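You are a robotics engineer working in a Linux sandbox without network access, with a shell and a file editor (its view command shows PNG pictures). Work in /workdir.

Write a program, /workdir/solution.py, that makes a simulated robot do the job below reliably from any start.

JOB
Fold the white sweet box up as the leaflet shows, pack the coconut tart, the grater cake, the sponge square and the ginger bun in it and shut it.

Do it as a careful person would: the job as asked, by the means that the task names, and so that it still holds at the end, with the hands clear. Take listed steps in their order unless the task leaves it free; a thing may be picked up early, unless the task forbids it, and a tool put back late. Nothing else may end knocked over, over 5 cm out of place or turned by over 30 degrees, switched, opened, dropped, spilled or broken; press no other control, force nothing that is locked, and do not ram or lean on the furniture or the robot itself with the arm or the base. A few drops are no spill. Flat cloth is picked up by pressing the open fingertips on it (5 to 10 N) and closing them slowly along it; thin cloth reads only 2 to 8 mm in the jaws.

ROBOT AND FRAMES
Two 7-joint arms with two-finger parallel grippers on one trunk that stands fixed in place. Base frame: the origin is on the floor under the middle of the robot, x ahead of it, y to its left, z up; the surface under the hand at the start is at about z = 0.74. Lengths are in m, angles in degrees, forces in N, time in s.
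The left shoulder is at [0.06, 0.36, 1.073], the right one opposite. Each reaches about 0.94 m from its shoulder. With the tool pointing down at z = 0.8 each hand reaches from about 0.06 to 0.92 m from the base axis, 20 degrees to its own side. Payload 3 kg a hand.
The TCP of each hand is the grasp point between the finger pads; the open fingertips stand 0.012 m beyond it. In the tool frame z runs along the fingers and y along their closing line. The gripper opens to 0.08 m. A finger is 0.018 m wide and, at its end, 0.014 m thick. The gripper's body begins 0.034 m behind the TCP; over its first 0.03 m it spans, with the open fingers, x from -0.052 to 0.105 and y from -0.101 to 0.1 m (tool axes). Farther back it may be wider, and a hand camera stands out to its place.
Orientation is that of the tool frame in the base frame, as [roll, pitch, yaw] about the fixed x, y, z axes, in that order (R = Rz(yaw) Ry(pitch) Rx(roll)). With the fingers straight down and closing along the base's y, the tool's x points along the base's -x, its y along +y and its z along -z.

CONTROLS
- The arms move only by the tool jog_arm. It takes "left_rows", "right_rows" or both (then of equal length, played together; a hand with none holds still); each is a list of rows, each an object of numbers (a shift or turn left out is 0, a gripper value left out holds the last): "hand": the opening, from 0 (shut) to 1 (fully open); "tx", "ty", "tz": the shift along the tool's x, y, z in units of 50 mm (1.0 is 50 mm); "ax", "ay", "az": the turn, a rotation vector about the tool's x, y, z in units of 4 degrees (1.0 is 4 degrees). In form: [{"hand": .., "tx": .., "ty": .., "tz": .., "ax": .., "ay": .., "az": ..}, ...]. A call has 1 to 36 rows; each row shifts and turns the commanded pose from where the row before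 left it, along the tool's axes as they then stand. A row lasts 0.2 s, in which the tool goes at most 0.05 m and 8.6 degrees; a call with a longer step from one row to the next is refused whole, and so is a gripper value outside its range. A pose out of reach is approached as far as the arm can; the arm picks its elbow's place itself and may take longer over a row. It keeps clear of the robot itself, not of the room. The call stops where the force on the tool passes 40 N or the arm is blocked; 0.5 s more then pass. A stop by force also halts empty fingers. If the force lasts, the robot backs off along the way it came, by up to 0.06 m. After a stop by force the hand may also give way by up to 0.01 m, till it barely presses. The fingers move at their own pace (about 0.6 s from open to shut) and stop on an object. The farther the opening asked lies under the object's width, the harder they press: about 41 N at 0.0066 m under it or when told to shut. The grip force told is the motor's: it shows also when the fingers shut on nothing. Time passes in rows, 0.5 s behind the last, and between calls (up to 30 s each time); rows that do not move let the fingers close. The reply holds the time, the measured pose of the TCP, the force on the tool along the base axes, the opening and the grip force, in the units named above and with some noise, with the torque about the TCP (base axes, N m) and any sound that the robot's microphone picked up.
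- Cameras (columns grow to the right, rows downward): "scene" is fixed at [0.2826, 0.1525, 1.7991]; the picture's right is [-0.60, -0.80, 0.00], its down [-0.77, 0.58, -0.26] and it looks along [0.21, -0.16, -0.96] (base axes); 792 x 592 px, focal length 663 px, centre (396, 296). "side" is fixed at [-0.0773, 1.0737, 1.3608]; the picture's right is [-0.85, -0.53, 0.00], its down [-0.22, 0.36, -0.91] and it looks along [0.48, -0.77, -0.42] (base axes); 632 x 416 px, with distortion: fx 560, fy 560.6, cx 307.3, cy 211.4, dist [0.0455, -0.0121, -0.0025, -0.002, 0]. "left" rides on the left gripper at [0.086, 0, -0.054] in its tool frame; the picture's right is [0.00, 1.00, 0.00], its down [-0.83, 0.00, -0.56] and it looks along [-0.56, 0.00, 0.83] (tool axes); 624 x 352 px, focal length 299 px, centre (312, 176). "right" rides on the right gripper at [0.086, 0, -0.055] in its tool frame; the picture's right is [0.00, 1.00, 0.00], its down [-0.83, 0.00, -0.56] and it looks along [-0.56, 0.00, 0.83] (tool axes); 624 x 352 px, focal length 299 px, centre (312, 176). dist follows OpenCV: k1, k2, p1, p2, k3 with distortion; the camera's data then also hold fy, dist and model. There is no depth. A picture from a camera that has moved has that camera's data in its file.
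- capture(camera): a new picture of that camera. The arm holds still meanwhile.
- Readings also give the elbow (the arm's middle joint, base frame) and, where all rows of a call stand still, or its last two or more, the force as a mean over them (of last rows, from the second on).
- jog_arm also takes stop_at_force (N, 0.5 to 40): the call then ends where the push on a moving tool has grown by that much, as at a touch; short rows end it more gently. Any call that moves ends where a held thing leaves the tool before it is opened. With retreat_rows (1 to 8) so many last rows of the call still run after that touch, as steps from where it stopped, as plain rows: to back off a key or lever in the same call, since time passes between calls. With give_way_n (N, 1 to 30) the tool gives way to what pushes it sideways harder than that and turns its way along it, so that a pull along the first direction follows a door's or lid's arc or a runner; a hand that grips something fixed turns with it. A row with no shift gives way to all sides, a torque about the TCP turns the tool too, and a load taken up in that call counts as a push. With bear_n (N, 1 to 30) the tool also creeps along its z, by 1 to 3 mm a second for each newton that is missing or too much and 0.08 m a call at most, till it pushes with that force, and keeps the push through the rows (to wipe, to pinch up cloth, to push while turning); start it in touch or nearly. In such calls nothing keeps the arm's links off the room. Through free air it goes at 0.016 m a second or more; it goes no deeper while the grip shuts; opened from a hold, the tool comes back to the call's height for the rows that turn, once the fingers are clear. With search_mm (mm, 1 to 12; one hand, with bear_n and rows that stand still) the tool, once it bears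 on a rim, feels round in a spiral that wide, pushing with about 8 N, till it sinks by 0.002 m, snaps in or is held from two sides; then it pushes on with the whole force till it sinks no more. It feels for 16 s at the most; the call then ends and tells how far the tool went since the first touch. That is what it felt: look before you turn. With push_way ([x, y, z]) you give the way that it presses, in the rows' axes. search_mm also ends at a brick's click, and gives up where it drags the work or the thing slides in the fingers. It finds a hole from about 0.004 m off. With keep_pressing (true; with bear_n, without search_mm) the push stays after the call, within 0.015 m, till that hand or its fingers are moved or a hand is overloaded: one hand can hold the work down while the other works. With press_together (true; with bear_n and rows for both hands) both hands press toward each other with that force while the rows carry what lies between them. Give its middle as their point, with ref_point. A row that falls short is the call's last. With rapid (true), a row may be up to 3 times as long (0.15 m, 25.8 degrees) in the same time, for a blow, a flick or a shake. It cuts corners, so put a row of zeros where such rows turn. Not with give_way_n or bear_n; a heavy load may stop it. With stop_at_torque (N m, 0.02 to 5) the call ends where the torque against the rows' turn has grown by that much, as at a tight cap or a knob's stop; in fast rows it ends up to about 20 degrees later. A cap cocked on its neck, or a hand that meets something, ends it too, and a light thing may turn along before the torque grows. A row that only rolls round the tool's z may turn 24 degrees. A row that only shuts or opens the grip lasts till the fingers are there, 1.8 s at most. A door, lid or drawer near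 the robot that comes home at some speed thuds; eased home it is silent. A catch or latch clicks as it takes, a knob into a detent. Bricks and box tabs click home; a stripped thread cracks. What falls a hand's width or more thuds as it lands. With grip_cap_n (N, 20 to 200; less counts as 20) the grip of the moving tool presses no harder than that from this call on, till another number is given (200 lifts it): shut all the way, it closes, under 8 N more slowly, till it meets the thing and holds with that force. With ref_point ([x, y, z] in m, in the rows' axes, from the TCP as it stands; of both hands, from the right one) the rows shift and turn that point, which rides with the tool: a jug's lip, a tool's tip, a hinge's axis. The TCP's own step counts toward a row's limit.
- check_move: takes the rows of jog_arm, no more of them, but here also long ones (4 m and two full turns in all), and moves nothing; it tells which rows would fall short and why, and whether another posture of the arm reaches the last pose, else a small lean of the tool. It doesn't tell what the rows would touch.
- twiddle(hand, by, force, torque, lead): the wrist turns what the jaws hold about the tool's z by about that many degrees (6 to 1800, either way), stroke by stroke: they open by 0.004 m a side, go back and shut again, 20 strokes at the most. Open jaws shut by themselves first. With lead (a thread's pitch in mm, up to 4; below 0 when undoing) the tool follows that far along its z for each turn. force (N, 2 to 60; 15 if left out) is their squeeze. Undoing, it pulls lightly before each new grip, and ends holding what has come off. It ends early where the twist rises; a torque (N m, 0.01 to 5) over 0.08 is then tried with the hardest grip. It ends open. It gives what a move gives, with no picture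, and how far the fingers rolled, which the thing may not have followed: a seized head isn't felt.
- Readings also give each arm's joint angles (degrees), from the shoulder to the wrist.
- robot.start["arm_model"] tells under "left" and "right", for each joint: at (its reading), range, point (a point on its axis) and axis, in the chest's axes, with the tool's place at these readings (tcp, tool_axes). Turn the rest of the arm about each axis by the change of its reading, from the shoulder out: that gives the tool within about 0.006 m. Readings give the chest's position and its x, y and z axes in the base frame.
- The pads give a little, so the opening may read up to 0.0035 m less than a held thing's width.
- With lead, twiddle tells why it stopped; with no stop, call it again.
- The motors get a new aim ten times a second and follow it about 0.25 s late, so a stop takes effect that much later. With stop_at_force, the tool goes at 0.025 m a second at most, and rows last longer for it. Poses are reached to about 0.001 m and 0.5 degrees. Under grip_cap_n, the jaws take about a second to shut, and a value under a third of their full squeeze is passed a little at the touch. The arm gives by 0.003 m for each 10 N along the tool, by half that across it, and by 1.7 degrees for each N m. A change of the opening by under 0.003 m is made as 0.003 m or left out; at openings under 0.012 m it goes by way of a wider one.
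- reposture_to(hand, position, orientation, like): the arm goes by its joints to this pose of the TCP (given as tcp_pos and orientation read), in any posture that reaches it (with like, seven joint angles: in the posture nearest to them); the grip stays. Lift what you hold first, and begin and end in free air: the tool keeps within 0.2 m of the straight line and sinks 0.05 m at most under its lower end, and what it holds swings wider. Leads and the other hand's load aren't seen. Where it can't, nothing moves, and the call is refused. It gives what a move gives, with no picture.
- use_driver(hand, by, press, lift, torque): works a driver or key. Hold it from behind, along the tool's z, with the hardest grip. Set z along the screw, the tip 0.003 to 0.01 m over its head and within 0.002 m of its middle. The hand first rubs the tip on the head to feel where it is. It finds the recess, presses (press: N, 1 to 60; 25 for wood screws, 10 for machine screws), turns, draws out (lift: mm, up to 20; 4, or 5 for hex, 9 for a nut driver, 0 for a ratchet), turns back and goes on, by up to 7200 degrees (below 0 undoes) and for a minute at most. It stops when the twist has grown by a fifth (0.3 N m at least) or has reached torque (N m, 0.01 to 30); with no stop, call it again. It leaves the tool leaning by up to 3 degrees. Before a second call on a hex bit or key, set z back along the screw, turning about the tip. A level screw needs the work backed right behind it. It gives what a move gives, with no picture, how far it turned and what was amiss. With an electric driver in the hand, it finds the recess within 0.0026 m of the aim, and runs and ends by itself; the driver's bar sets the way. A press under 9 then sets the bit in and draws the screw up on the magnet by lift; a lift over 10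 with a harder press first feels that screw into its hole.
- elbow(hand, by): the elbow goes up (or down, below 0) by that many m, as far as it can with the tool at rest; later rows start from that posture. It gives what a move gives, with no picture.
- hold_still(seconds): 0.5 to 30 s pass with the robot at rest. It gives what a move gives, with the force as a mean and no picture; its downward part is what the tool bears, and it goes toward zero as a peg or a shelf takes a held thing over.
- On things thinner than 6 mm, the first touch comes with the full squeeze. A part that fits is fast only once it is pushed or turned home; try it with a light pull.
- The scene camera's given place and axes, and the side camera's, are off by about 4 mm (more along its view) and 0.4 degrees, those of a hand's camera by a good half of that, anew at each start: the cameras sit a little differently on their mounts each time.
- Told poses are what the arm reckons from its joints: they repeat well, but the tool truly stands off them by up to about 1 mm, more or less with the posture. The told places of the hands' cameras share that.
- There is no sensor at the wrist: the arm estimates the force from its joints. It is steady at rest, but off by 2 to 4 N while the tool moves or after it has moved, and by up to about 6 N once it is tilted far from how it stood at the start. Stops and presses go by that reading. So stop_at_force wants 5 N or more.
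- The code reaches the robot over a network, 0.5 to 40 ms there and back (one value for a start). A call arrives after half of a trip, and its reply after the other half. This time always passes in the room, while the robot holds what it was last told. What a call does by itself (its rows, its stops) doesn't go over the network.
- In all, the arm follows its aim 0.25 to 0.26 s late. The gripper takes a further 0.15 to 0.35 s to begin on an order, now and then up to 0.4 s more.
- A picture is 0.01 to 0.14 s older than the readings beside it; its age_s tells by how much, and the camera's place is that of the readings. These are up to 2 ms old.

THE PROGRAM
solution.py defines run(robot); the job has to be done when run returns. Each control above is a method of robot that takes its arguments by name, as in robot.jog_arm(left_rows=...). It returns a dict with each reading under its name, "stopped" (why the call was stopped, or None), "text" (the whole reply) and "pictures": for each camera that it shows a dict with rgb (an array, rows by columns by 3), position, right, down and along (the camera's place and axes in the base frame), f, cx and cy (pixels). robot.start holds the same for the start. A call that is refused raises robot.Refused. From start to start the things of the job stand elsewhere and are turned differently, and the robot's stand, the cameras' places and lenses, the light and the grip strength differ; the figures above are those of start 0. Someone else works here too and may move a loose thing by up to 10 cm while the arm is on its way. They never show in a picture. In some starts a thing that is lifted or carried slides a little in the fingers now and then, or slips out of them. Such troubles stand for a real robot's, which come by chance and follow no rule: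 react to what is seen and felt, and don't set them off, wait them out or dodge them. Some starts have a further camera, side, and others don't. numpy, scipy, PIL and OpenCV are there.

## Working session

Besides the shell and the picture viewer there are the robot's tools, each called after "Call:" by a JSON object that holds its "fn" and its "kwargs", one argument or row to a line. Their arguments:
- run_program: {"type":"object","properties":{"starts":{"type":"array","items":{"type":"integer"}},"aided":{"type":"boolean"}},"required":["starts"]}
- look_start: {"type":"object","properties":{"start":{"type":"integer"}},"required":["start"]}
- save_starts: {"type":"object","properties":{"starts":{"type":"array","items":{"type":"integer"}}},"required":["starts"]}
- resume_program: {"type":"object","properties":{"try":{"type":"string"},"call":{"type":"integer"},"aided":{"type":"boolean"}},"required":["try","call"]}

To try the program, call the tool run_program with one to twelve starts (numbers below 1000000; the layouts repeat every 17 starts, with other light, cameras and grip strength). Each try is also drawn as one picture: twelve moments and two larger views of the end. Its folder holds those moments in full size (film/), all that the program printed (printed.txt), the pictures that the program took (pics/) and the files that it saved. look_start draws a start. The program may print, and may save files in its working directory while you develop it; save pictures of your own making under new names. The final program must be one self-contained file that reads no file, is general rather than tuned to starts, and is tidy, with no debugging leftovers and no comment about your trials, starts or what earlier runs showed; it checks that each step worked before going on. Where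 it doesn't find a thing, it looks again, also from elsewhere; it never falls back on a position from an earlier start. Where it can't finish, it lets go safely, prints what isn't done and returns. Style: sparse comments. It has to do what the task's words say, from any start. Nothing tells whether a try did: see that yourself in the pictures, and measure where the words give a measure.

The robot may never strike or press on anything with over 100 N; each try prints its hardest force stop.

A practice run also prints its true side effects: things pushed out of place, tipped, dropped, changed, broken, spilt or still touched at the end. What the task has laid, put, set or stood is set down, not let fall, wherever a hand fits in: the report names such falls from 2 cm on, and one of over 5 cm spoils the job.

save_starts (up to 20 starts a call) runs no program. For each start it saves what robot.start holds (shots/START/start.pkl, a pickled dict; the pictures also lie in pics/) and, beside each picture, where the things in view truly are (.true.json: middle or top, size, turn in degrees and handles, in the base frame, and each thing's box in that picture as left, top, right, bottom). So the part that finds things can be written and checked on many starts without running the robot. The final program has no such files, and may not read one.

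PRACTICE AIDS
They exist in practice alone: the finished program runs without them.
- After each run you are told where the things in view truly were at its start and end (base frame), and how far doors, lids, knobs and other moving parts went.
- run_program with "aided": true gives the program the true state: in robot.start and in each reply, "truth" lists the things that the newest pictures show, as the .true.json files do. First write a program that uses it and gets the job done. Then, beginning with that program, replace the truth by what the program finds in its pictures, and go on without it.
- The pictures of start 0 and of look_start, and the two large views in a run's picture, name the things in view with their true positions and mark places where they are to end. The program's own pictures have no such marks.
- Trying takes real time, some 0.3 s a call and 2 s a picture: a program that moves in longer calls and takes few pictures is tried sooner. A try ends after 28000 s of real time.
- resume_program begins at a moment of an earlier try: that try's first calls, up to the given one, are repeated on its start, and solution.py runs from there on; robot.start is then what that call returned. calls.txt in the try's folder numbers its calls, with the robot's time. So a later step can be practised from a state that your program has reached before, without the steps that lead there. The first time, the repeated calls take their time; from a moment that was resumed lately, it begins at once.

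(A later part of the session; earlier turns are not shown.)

```bash
cd /workdir; ls; ls src dev; wc -l src/*.py; cmp solution.py dev/final_165.py && echo same; cat mk.sh res.sh drop.sh
```

```text
dev
drop.sh
fl.sh
inj2.txt
inj3.txt
lg.sh
log.txt
mk.sh
pics
res.sh
runs
shots
solution.py
src
src_v1
src_v2
src_v3
src_v4
src_v5
src_v6
start0
sum.sh
tl.sh
world.pkl
x.sh
xa.sh
dev:
box.py
clear.py
col.py
core.py
crop.py
dbg.py
final_132.py
final_150.py
final_165.py
geo.py
kin.py
lay.py
lay2.py
lib1.py
lib2.py
maps.py
mont.py
off.py
old
rect.py
starts.py
steps.py
t20.py
t21.py
t22.py
t23.py
t24.py
t25.py
t26.py
t27.py
t28.py
t29.py
t30.py
t31.py
t32.py
t33.py
t34.py
t35.py
t36.py
t37.py
t38.py
t39.py
t40.py
t41.py
t42.py
t43.py
t44.py
t45.py
t46.py
t47.py
t48.py
t49.py
t50.py
t51.py
t52.py
t53.py
t54.py
t55.py
t56.py

src:
a_core.py
b_box.py
c_sight.py
cal.py
cal2.py
chain.py
cr.py
d_steps.py
dbg.py
e_run.py
ed.py
ends.py
es.py
et.py
inj.py
off.py
plan_pic.py
sim.py
sv.py
t_all.py
t_drop.py
t_survey.py
t_x.py
t_x_grip.py
vf.py
vl.py
vs.py
world.pkl
   475 src/a_core.py
    84 src/b_box.py
   485 src/c_sight.py
    38 src/cal.py
    46 src/cal2.py
    51 src/chain.py
     6 src/cr.py
  1147 src/d_steps.py
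    79 src/dbg.py
     4 src/e_run.py
     6 src/ed.py
     8 src/ends.py
    21 src/es.py
    26 src/et.py
    11 src/inj.py
    49 src/off.py
    15 src/plan_pic.py
    37 src/sim.py
    10 src/sv.py
    17 src/t_all.py
    34 src/t_drop.py
     9 src/t_survey.py
    19 src/t_x.py
    26 src/t_x_grip.py
    20 src/vf.py
    14 src/vl.py
    16 src/vs.py
  2753 total
same
#!/bin/sh
cd /workdir/src
if [ "$1" = final ]; then cat a_core.py b_box.py c_sight.py d_steps.py e_run.py | grep -v '#D$' | grep -v '^ *self\.st(' ; else cat a_core.py b_box.py c_sight.py d_steps.py dbg.py $1.py; fi > ../solution.py
#!/bin/sh
# res.sh rundir n [tries]: build a test program that goes on from state<n>.pkl
cd /workdir; ./mk.sh t_all
python - "$@" <<'PY'
import sys,base64
d,n=sys.argv[1:3]; t=sys.argv[3] if len(sys.argv)>3 else 1
open('/workdir/solution.py','a').write(f"\nTRIES={t}\nRESUME=({n},{base64.b64encode(open(f'{d}/state{n}.pkl','rb').read())!r})\n")
PY
#!/bin/sh
cd /workdir; ./res.sh runs/164_start88 523 4; cat src/t_drop.py >> solution.py; echo "DROPS=dict(zip(SWEETS,$1))" >> solution.py
```

```bash
cd /workdir; cat src/c_sight.py
```

```text
# ---------------------------------------------------------------- seeing

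# log(red / green) and log(green / blue), less those of the table as the same camera sees it
HUES = {'table': (0, 0), 'card': (-0.59, -0.08), 'wood': (-0.36, 0.24), 'brown': (-0.16, 0.33),
        'pink': (0.11, -0.37), 'yellow': (-0.34, 0.73), 'dull brown': (-0.21, 0.17)}
LENS = V(86, 0, -54)
SLOPE = 26.8
HALO = 0.95


def grid(*axes):
    return np.stack(np.meshgrid(*axes, indexing='ij'), -1).reshape(-1, len(axes)).astype(float)


def prism(outline, low, high):
    return np.array([(*p, z) for p in outline for z in (low, high)], float)


def disc(r):
    return [(r * cosd(a), r * sind(a)) for a in range(0, 360, 15)]


def oblong(a, b):
    return grid((-a / 2, a / 2), (-b / 2, b / 2))


# name: (the part of it that has its colours, these, openings to try on it, its place in the box)
BROWN = ('brown', 'dull brown')
SWEETS = {'coconut tart': (prism(disc(20.5), 19, 19), BROWN, (55, 48.6, 45.5), (34, 36)),
          'grater cake': (prism(oblong(43, 43), 17, 20), ['pink'], (50, 43.8, 40), (-34, 36)),
          'sponge square': (prism(oblong(45.5, 45.5), 0, 19), ['yellow'], (51, 44.9, 41.8), (34, -32)),
          'ginger bun': (np.vstack([prism(disc(25.5), 0, 12), prism(disc(21), 20, 20)]), BROWN,
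                         (55, 48.6, 45.5), (-34, -32))}
PASTRY = ('yellow', 'wood')


def patches(square, *profile):
    """A body's surface about its middle: for each band of colour, points and normals as long as their areas."""
    ring = np.array(disc(1))
    ring = ring / np.abs(ring).max(1, keepdims=True) if square else ring
    bands = []
    for (r0, z0, _), (r1, z1, colours) in zip(((0, 0, None), *profile), profile):
        steps = np.linspace((r0, z0 - 10), (r1, z1 - 10), int(np.hypot(r1 - r0, z1 - z0) / 7) + 2)
        P = np.array([np.c_[r * ring, np.full(len(ring), z)] for r, z in steps])
        Q = np.roll(P, -1, 1)
        bands.append((colours, ((P[:-1] + P[1:] + Q[:-1] + Q[1:]) / 4).reshape(-1, 3),
                      np.cross(Q[1:] - P[:-1], P[1:] - Q[:-1]).reshape(-1, 3) / 2))
    return bands


# round or square, and the radius, height and colours of each band from the foot to the top
PROFILES = {'coconut tart': (False, (19.5, 0, PASTRY), (25.5, 20, PASTRY), (20.5, 20, PASTRY), (0, 19, BROWN)),
            'grater cake': (True, (22, 0, ['card']), (22, 12, ['card']), (22, 20, ['pink']), (0, 20, ['pink'])),
            'sponge square': (True, (23, 0, ['yellow']), (23, 20, ['yellow']), (0, 20, ['yellow'])),
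            'ginger bun': (False, (25, 0, BROWN), (26, 11, BROWN), (20, 18.5, BROWN), (0, 20, BROWN))}


def stature(name, tilt):
    """How high the middle of a tilted sweet is over what it rests on."""
    return np.max([r * np.abs(sind(tilt)) - (z - 10) * cosd(tilt) for r, z, _ in PROFILES[name][1:]], 0)


class View:
    """A picture whose pixels are sorted by hue.

    fix holds the camera's shift and turn and its arm's joint offsets, casts the table's hue in its pictures so far."""

    def __init__(self, camera, picture, fix, screws, casts):
        self.camera, self.fix, self.screws = camera, fix, screws
        self.eye = 1000 * V(*picture['position'])
        self.axes = np.array([picture[k] for k in ('right', 'down', 'along')], float).T
        self.f, self.centre = picture['f'], V(picture['cx'], picture['cy']) - 0.5
        rgb = cv2.GaussianBlur(np.float32(picture['rgb']), (0, 0), 0.8) + 3
        hue = np.log(rgb[..., :2] / rgb[..., 1:])
        red = (hue[..., 0] > 0.48) & (np.abs(hue[..., 1] - 0.12) < 0.15)
        if red.mean() > 0.02:
            casts.append(np.median(hue[red], 0))
        cast = np.median(casts, 0)
        self.kind = np.argmin([((hue - np.float32(cast + h)) ** 2).sum(-1) for h in HUES.values()], 0)
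        self.tint = np.float32(rgb[..., 0] - rgb[..., 1] * np.exp(cast[0] + HUES['card'][0]))
        self.clear, self.over = rgb[..., 0] > 30, None

    def project(self, P, fix=None):
        """Pixels and depths of points."""
        fix = self.fix if fix is None else fix
        twist = fix[..., 6:] @ self.screws
        d = (P - np.cross(twist[..., :3], P) - twist[..., 3:] - self.eye) @ self.axes - fix[..., :3]
        d = d - np.cross(np.radians(fix[..., 3:6]), d)
        depth = np.maximum(d[..., 2], 10)
        return np.clip(self.centre + self.f * d[..., :2] / depth[..., None], -9e3, 9e3), depth

    def cover(self, solids):
        """The pixels that some convex solids cover."""
        mask = np.zeros(self.kind.shape, np.uint8)
        for P in solids:
            pixels, depth = self.project(P)
            if depth.min() <= 10:
                chords = P + (P[:, None] - P) * np.linspace(0, 1, 12)[:, None, None, None]
                pixels, depth = self.project(chords.reshape(-1, 3))
            if depth.max() > 10:
                cv2.fillConvexPoly(mask, cv2.convexHull(np.int32(16 * pixels[depth > 10])), 1, shift=4)
        return mask > 0

    def hide(self, centres, radii):
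        """Blank out what some balls cover."""
        rows, columns = self.kind.shape
        pixels = grid(np.arange(1.5, rows, 4), np.arange(1.5, columns, 4))[:, ::-1]
        rays = np.c_[pixels - self.centre, np.full(len(pixels), self.f)] @ self.axes.T
        rays /= np.linalg.norm(rays, axis=1, keepdims=True)
        d = centres - self.eye
        hit = (rays @ d.T > np.sqrt(np.maximum((d * d).sum(1) - radii ** 2, 0))).any(1)
        self.clear &= cv2.resize(np.uint8(hit).reshape(len(np.arange(1.5, rows, 4)), -1), (columns, rows)) == 0

    def votes(self, *kinds):
        """1 where one of these kinds shows, -1 where another does, 0 where nothing can be seen."""
        return np.float32(np.where(np.isin(self.kind, [list(HUES).index(k) for k in kinds]), 1, -1) * self.clear)

    def areas(self, scale):
        """Each pixel's area: above 0 for card over the table, below 0 for bare table away from the card's cut edges."""
        card, table = self.votes('card') > 0, cv2.erode(np.uint8(self.votes('table') > 0), np.ones((5, 5)))
        bare = table * (cv2.distanceTransform(np.uint8(~card), cv2.DIST_L2, 3) > 3 * scale)
        return (np.float32(self.over & card) - bare) / scale ** 2

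    @staticmethod
    def read(image, pixels, smooth=False):
        flat = np.float32(pixels).reshape(-1, pixels.shape[-2], 2)
        values = cv2.remap(np.float32(image), flat, None, cv2.INTER_LINEAR if smooth else cv2.INTER_NEAREST)
        return values.reshape(pixels.shape[:-1])

    def outline(self, points, solids):
        """The rim points on the silhouette: their pixels, outward normals, pixels to the mm and noise in mm.

        Where the card's brown cut face shows, the edge is seen in the middle of that."""
        pixels, depth = self.project(points)
        p, ahead, mate, middle = pixels.transpose(1, 0, 2)
        scale = self.f / depth[:, 0]
        run = np.linalg.norm(ahead - p, axis=1)
        normal = (ahead - p)[:, ::-1] * (1, -1) / (run[:, None] + 1e-9)
        normal *= np.sign(((p - middle) * normal).sum(1))[:, None]
        probe = p[:, None] + normal[:, None] * V(-3, 2, 3.5, 5)[:, None]
        thick = ((p - mate) * normal).sum(1)
        keep = ((thick >= 0) & (run > 0.5 * scale) & (depth[:, 0] > 40)
                & self.read(self.clear, probe).all(1) & ~self.read(self.cover(solids), probe[:, 1:]).any(1))
        out = np.cross(points[:, 1] - points[:, 0], points[:, 2] - points[:, 0])
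        cut = thick * (((points[:, 0] - points[:, 3]) * out).sum(1) * ((self.eye - points[:, 0]) * out).sum(1) > 0)
        p = p - normal * np.minimum(cut / 2, 1.6)[:, None]
        noise = np.hypot(0.7, np.maximum(0.5, 0.35 * cut) / scale)
        return np.flatnonzero(keep), p[keep], normal[keep], scale[keep], noise[keep]

    def belied(self, p, normal, scale):
        """Where the table shows inside a supposed edge, or card on the table outside it."""
        probe = p[:, None] + normal[:, None] * (np.outer(scale, (-4, 3)) + (-1, 2))[..., None]
        return ((self.read(self.kind, probe) == [list(HUES).index(k) for k in ('table', 'card')])
                * self.read(self.over, probe)).any(1)

    def edges(self, p, normal, reach):
        """How far along each normal the card gives way to a coloured ground; nan where it doesn't."""
        steps = np.arange(-26, 26.1, 0.5)
        line = p[:, None] + normal[:, None] * steps[:, None]
        tint = self.read(self.tint, line, True)
        rise, inner, at_ = tint[:, 6:] - tint[:, :-6], tint[:, :-6], steps[3:-3]
        clear = self.read(self.clear, line)
        good = (np.abs(at_) <= reach[:, None] + 1) & (inner < rise) & (clear[:, 6:] * clear[:, :-6] > 0)
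        k = np.argmax(rise * good * (1 - 0.3 * np.abs(at_) / reach[:, None]), 1).clip(4, len(at_) - 5)
        near = k[:, None] + np.arange(-4, 5)
        top = np.take_along_axis(rise, near, 1)
        weight = np.maximum(top - 0.7 * top.max(1, keepdims=True), 0) + 1e-9
        found = (top[:, 4] > 12) & good[np.arange(len(k)), k]
        return np.where(found, (at_[near] * weight).sum(1) / weight.sum(1) - HALO, np.nan)


def ballot(views, *kinds):
    return [view.votes(*kinds) for view in views]


class Eyes(Arms):
    """Keeps track of the box, of its crease angles and of what stands round it."""

    def __init__(self, robot):
        super().__init__(robot)
        self.angles = dict.fromkeys(CREASES, 0.0)
        self.doubt = dict.fromkeys(CREASES, 0.3)
        self.top, self.sweets, self.laden, self.holder = None, {}, None, None
        self.casts = {camera: [V(0.63, 0.11)] for camera in CAMERAS}
        self.trust = block_diag(*map(self.first_trust, CAMERAS))

    def first_trust(self, camera):
        """The inverse covariance of a camera's fix: an arm's joints may be off, but its tool is not, much."""
        mount = (4 if camera == 'scene' else 2.5) * V(1, 1, 1.5, 0.1, 0.1, 0.1)
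        trust = np.diag(np.r_[mount, np.full(7, 0.25)] ** -2)
        if camera in HANDS:
            w, v = np.split(screws(camera, self.joints(camera)), 2, 1)
            shift = (np.cross(w, self.aim[camera][0]) + v) / 0.8
            trust[6:, 6:] += shift @ shift.T
        return trust

    def view(self, camera):
        view = View(camera, self.call('capture', camera=camera)['pictures'][camera], self.fix[camera],
                    screws(camera, self.joints(camera)) if camera in HANDS else np.zeros((7, 6)), self.casts[camera])
        for hand in HANDS:
            if hand != camera:
                view.hide(balls(hand, self.joints(hand))[:-8], BALL_R[:-8] + 8)
            p, R = self.true(hand, self.measured(hand))
            finger = np.vstack([grid((-11, 11), (-2, 16), [14]), grid((-15, 15), (-2, 32), [-30])])
            parts = [(finger + (0, self.width(hand) / 2, 0)) * (1, s, 1) for s in (1, -1)]
            parts += [prism(disc(34), -2, 24)] * (hand == self.laden)
            view.clear &= ~view.cover([p + P @ R.T for P in parts])
        return view

    def views(self, *cameras):
        return self.blind([self.view(camera) for camera in cameras])

    def blind(self, views):
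        """Mark the table in the pictures and blank out the leaflet: it and the floor look like the card."""
        x, low, high = self.top
        for view in views:
            view.over = view.cover([grid((x + 8, 1100), (low + 10, high - 10), [self.table])])
            if 'leaflet' in self.things:
                centre, axes, half = self.things['leaflet']
                view.clear &= ~view.cover([centre + (grid(*[(-1, 1)] * 3) * (half + (0, 12, 6))) @ axes.T])
        return views

    def solids(self, angles):
        return [self.origin + P @ self.axes.T for P in corners(angles).values()]

    def search(self, views, votes, inside, outside, *ranges):
        """Where, within ranges of x, y and yaw, a pattern of points fits the pictures best, and how well."""
        points = np.vstack([inside, outside])
        weight = np.r_[np.full(len(inside), 0.5 / len(inside)), np.full(len(outside), -0.5 / len(outside))]
        axes = [np.arange(low, high + 1, step) for (low, high), step in zip(ranges, (15, 15, 7))]
        for steps in [(4, 4, 2)] * 6 + [(1, 1, 0.5), None]:
            places = grid(axes[0], axes[1], [self.table])[:, None]
            scores = np.array([sum(view.read(vote, view.project(places + points @ Rz(yaw).T)[0]) @ weight
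                                   for view, vote in zip(views, votes)) for yaw in axes[2]])
            i, j = np.nonzero(scores > scores.max() - 1e-6)
            best = np.c_[places[j, 0, :2], axes[2][i]]
            best = best[np.argmin(np.linalg.norm(best - best.mean(0), axis=1))]
            axes = steps and [b + step * np.arange(-3, 4) for b, step in zip(best, steps)]
        return best, scores.max()

    def search_box(self, views, *ranges):
        parts = corners(self.angles).values()
        inside = np.vstack([P.mean(0) + (P[:len(P) // 2] - P.mean(0)) * k for P in parts for k in (0.35, 0.75)])
        plan = np.zeros((400, 400), np.uint8)
        for P in parts:
            cv2.fillConvexPoly(plan, cv2.convexHull(np.int32(P[:, :2] / 2 + 200)), 1)
        ring = cv2.findContours(cv2.dilate(plan, np.ones((13, 13))), cv2.RETR_EXTERNAL, cv2.CHAIN_APPROX_NONE)[0][0]
        ring = 2.0 * (ring[::10, 0] - 200)
        self.spot = self.search(views, ballot(views, 'card'), inside, np.c_[ring, np.zeros(len(ring))], *ranges)[0]

    def scan(self, views, name):
        """Set a crease to the angle at which the box covers most card and least table."""
        middle = self.origin + self.axes @ corners(self.angles)[name].mean(0)
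        votes = [view.areas(view.f / np.linalg.norm(middle - view.eye)) for view in views]
        usual = self.angles[name]
        self.angles[name] = max([usual, *range(0, 113, 7)], key=lambda a: -8 * abs(a - usual) + sum(
            vote[view.cover(solids)].sum() for solids in [self.solids({**self.angles, name: a})]
            for view, vote in zip(views, votes)))

    def rim(self, states):
        """The rim points in the base frame for each row of x, y, yaw and crease angles."""
        angles = dict(zip(CREASES, states[:, 3:].T))
        T = hinge(np.zeros(3), Rz(states[:, 2]))
        T[:, :2, 3], T[:, 2, 3] = states[:, :2], self.table
        return np.stack([T @ folded(name, angles) for name in PANELS], 1)[..., :3, :]

    def fit(self, views, loose=(), slack=20.0):
        """Fit the box's silhouette to the edges in the pictures; gives the share of it that was found."""
        n = 3 + len(CREASES)
        state = prior = np.r_[self.spot, list(self.angles.values()), np.ravel(list(self.fix.values()))]
        sigma = np.r_[slack, slack, 0.4 * slack, [15 if c in loose else self.doubt[c] for c in CREASES]]
        root = block_diag(np.diag(1 / sigma), cholesky(self.trust))
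        for reach in (10, 7, 5, 3, 2, 2):
            states = state + np.vstack([0 * state, 0.01 * np.eye(len(state))])
            self.adjust(state[n:])
            T = self.rim(states[:, :n])
            points = np.einsum('nij,nkj->nki', T[0, RIM_PANEL], RIM)
            solids = [P @ M[:, :3].T + M[:, 3] for P, M in zip(SLABS.values(), T[0])]
            A, b, hits, faults = [root], [root @ (prior - state)], 0, 0
            for view in views:
                index, p, normal, scale, noise = view.outline(points, solids)
                if not len(index):
                    continue
                miss = view.edges(p, normal, np.clip(reach * scale, 2, 22)) / scale
                hit = np.abs(miss) < 2.5 * noise
                hits, faults = hits + hit.sum(), faults + (view.belied(p, normal, scale) & ~hit).sum()
                k = n + 13 * CAMERAS.index(view.camera)
                moves = view.project(np.einsum('snij,nj->sni', T[:, RIM_PANEL[index]], RIM[index, 0]),
                                     states[:, None, k:k + 13])[0]
                J = ((moves[1:] - moves[0]) * normal).sum(-1).T / 0.01 / scale[:, None]
                weight = np.nan_to_num(1 / (2 * noise) / np.hypot(1, miss / np.maximum(0.4 * reach, noise)))
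                A.append(J * weight[:, None])
                b.append(np.nan_to_num(miss) * weight)
            A = np.vstack(A)
            spread = np.linalg.inv(A.T @ A)
            state = state + spread @ A.T @ np.concatenate(b)
        self.spot, self.angles = state[:3], dict(zip(CREASES, np.maximum(state[3:n], LEAST)))
        self.spread = dict(zip(('x', 'y', 'yaw', *CREASES), np.sqrt(np.diag(spread))))
        self.lesson = state[n:], np.linalg.inv(spread[n:, n:])
        self.adjust(prior[n:])
        return hits / (hits + faults + 5)

    def refit(self, views, loose, slack):
        for name in loose:
            self.scan(views, name)
        return self.fit(views, loose, slack)

    def adjust(self, fixes):
        for camera, fix in zip(CAMERAS, fixes.reshape(3, -1)):
            self.fix[camera][:] = fix

    def learn(self, weight):
        """Take over, with some weight, what the last fit tells of the cameras and the arms."""
        (fixes, trust), old = self.lesson, np.ravel(list(self.fix.values()))
        self.trust += weight * (trust - self.trust)
        self.adjust(old + np.linalg.solve(self.trust, weight * trust @ (fixes - old)))

    def look(self, *cameras, loose=(), views=None):
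        """Measure the box, and anew the loose creases; gives how far it is from where it was thought to be."""
        views = views or self.views(*cameras)
        spot, angles = self.spot.copy(), dict(self.angles)
        for attempt in range(3):
            slack = 1.2 if self.holder and not attempt else 20
            self.spot, self.angles = spot.copy(), dict(angles)
            if attempt == 2:
                self.search_box(views, *[(x - d, x + d) for x, d in zip(spot, (135, 135, 49))])
            share = self.refit(views, loose, slack) if attempt else self.fit(views, loose, slack)
            if not attempt and share > 0.7 and loose:
                first, usual = share, (self.spot, dict(self.angles))
                share = self.refit(views, loose, slack)
                if share < first - 0.02:
                    self.spot, self.angles = usual
                    share = self.fit(views, loose, slack)
            if share > 0.7:
                self.doubt = {c: min(8 if c in loose else d, 1 + self.spread[c]) for c, d in self.doubt.items()}
                self.learn(0.3 * (share > 0.85))
                self.note_box()
                return np.linalg.norm((self.spot - spot) * (1, 1, 2))
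        self.spot, self.angles = spot, angles
        raise Trouble('the box does not look as it should')

    def expect(self, name, angle, doubt=3.0):
        self.angles[name], self.doubt[name] = angle, doubt
        self.note_box()

    def note_box(self):
        parts = corners(self.angles)
        for name, names in (('lid', LID), ('tray', set(PANELS) - set(LID))):
            P = np.vstack([parts[k] for k in names])
            low, high = P.min(0), P.max(0) + (0, 0, 15)
            self.things[name] = self.origin + self.axes @ (low + high) / 2, self.axes, (high - low) / 2

    def find_leaflet(self, views):
        up = V(sind(SLOPE), 0, cosd(SLOPE))
        inside = grid([0], np.linspace(-195, 195, 14), [0])[:, None] + np.outer((12, 35, 90, 150), up)
        ends = grid([0], (-226, 226), [0])[:, None] + np.outer(np.linspace(0, 150, 10), up)
        outside = np.vstack([grid([-12], np.linspace(-200, 200, 30), [0]), ends.reshape(-1, 3)])
        (x, y, yaw), score = self.search(views, ballot(views, 'card'), inside.reshape(-1, 3), outside,
                                         (self.top[0] + 250, 1050), (-250, 600), (-35, 35))
        if score > 0.4:
            axes = Rz(yaw) @ Ry(SLOPE)
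            self.things['leaflet'] = V(x, y, self.table) + axes @ (20, 0, 150), axes, V(20, 210, 150)
        return score > 0.4

    def find_board(self, views):
        inside = grid((-38, 0, 38), np.linspace(-154, 154, 14), [12])
        outside = np.vstack([grid((-60, 60), np.linspace(-150, 150, 14), [3]),
                             grid((-30, 0, 30), (-195, -175, 175, 195), [3])])
        (x, y, yaw), score = self.search(views, ballot(views, 'wood', 'pink', 'yellow', *BROWN), inside, outside,
                                         (self.top[0] + 40, 900), (-500, 250), (0, 180))
        if score > 0.4:
            self.things['board'] = V(x, y, self.table + 6), Rz(yaw), V(47.5, 162.5, 6)
        return score > 0.4

    def find_top(self, views):
        """Note the table's near edge and its two ends; much of the top may be covered, and its legs show beside it."""
        def votes(x, y):
            P = grid(x, y, [self.table]).reshape(len(x), len(y), 3)
            return np.array([view.read(view.votes('table'), view.project(P)[0]) for view in views])

        x, y = np.arange(150, 650, 4), np.arange(-800, 1100, 10)
        rows = np.maximum(votes(x, np.arange(-400, 700, 10)), -0.2).sum((0, 2))
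        edge = x[np.argmin(np.cumsum(rows))] + 2.0
        bare = y[(votes(edge + np.arange(30, 300, 15), y) > 0).any(0).mean(0) > 0.5]
        if not len(bare):
            raise Trouble('the table was not found')
        self.top = edge, bare.min(), bare.max()

    def in_box(self, point):
        u, v, _ = np.abs(self.axes.T @ (V(*point[:2], self.table) - self.origin))
        return u < 66 and v < 66

    def ground(self, x, y):
        """The height of what a sweet stands on there."""
        on_board = 'board' in self.things and block_gap(V(x, y, self.table + 6), [self.things['board']]) < 0
        return self.table + (3 if self.in_box((x, y)) else 12 if on_board else 0)

    def find_sweet(self, views, name, around=None):
        """Look for a sweet all over the table, or round a point; notes where it stands and how it is turned."""
        ranges = [(c - 30, c + 30) for c in around[:2]] if around is not None else [(self.top[0], 950), (-600, 600)]
        shape, colours = SWEETS[name][:2]
        inside, outside = prism(disc(13)[::3] + disc(6)[::6], 26, 26)[::2], prism(disc(40)[::2], 26, 26)[::2]
        votes = ballot(views, *colours)

        def masks(spot, size=1.0):
            solid = V(*spot[:2], self.ground(*spot[:2])) + shape * (size, size, 1) @ Rz(spot[2]).T
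            return [view.cover([solid]) for view in views]

        def tally(spot, size):
            covered = np.concatenate([vote[mask] for vote, mask in zip(votes, masks(spot, size))])
            return V((covered > 0).sum(), (covered < 0).sum())

        def lead(spot):
            return tally(spot, 1.0) @ (1, -1)

        for _ in range(3):
            spot, score = self.search(views, votes, inside, outside, *ranges, (0, 0))
            if score < 0.55:
                break
            for step in (4, 2, 1, 0.5):
                spot = max((V(*spot[:2], spot[2] + a) for a in np.arange(-4, 5) * 2.5 * step), key=lead)
                for _ in range(4):
                    spot = max((spot + step * V(*d, 0) for d in ((0, 0), (1, 0), (-1, 0), (0, 1), (0, -1))), key=lead)
            own, wide = tally(spot, 1.0), tally(spot, 1.3)
            fill, spill = own[0] / (own.sum() + 1), (wide - own)[0] / ((wide - own).sum() + 1)
            log('  find', name, spot, round(score, 2), round(fill, 2), round(spill, 2))  #D
            if colours is not BROWN or fill > 0.78 and spill < 0.35:
                point, turn = V(*spot[:2], self.ground(*spot[:2])), spot[2] * (colours is not BROWN)
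                self.sweets[name], self.things[name] = (point, turn), (point + (0, 0, 10), Rz(turn), V(23, 23, 10))
                return True
            votes = [np.where(mask, -1, vote) for vote, mask in zip(votes, masks(spot, 1.5))]
        return False

    def likeness(self, views, name):
        """A function that tells for poses of a sweet how much of it, in square mm to a picture, shows as it should."""
        others = [centre + (grid(*[(-1, 1)] * 3) * half) @ axes.T
                  for other, (centre, axes, half) in self.things.items() if other in SWEETS and other != name]
        board = [centre + (grid(*[(-1, 1)] * 3) * (half + 4)) @ axes.T
                 for other, (centre, axes, half) in self.things.items() if other == 'board']
        terms = []
        for view in views:
            box = (view.votes('card') > 0) & (view.cover(self.solids(self.angles)) | ~view.over)
            wood, taken = (view.votes('wood') > 0) & view.cover(board), view.cover(others)
            for colours, points, normals in patches(*PROFILES[name]):
                vote = np.where(box, -0.3 * ('card' not in colours), view.votes(*colours))
                vote = np.where(wood, -0.3, np.where(taken, np.minimum(vote, 0) / 3, vote))
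                terms.append((view, cv2.GaussianBlur(np.float32(vote), (0, 0), 2), points, normals))

        def score(centres, R):
            total, R = 0, np.swapaxes(R, -1, -2)
            for view, vote, points, normals in terms:
                P = centres[:, None] + points @ R
                ray = view.eye - P
                area = np.maximum((normals @ R * ray).sum(-1), 0) / np.linalg.norm(ray, axis=-1)
                total = total + (area * view.read(vote, view.project(P)[0], True)).sum(1)
            return total / len(views)

        return score

    def find_fallen(self, views, name, around=None):
        """Look for a sweet that may lie any way; gives its middle, where its top faces and its tilt, or None."""
        score, dice = self.likeness(views, name), np.random.default_rng(0)

        def middle(rows):
            return np.c_[rows[:, :2], self.table + rows[:, 2] + stature(name, rows[:, 4])]

        def rate(rows):
            return score(middle(rows), Rz(rows[:, 3]) @ Ry(rows[:, 4])) - 3 * rows[:, 2] - 0.3 * rows[:, 4]

        if around is None:
            x, y = np.arange(self.top[0], 950, 16), np.arange(-600, 600, 16)
            rows = np.vstack([grid(x, y, [3], [0], (0, 180)), grid(x, y, [0], (0, 90, 180, 270), [90])])
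            around = rows[np.argmax(rate(rows))]
        most = 90 if name == 'sponge square' else 180
        rows = grid(around[:1], around[1:2], [3], np.arange(0, 360, 60), np.arange(0, most + 1, 45))
        for size in np.geomspace(10, 0.4, 22):
            tries = rows + dice.normal(size=(14, *rows.shape)) * size * (1, 1, 0.7, 3, 3)
            tries = np.clip(np.r_[rows[None], tries], (-1e4, -1e4, 0, -1e4, 0), (1e4, 1e4, 35, 1e4, most))
            rates = rate(tries.reshape(-1, 5)).reshape(len(tries), -1)
            rows = tries[rates.argmax(0), np.arange(len(rows))]
        best = rates.max(0).argmax()
        log('  fallen', name, rows[best], round(rates.max()), [round(rates.max(0)[np.abs(rows[:, 4] - a) < 45].max(initial=0)) for a in (0, 90, 180)])  #D
        return (middle(rows)[best], *rows[best, 3:]) if rates.max() > 150 else None
```

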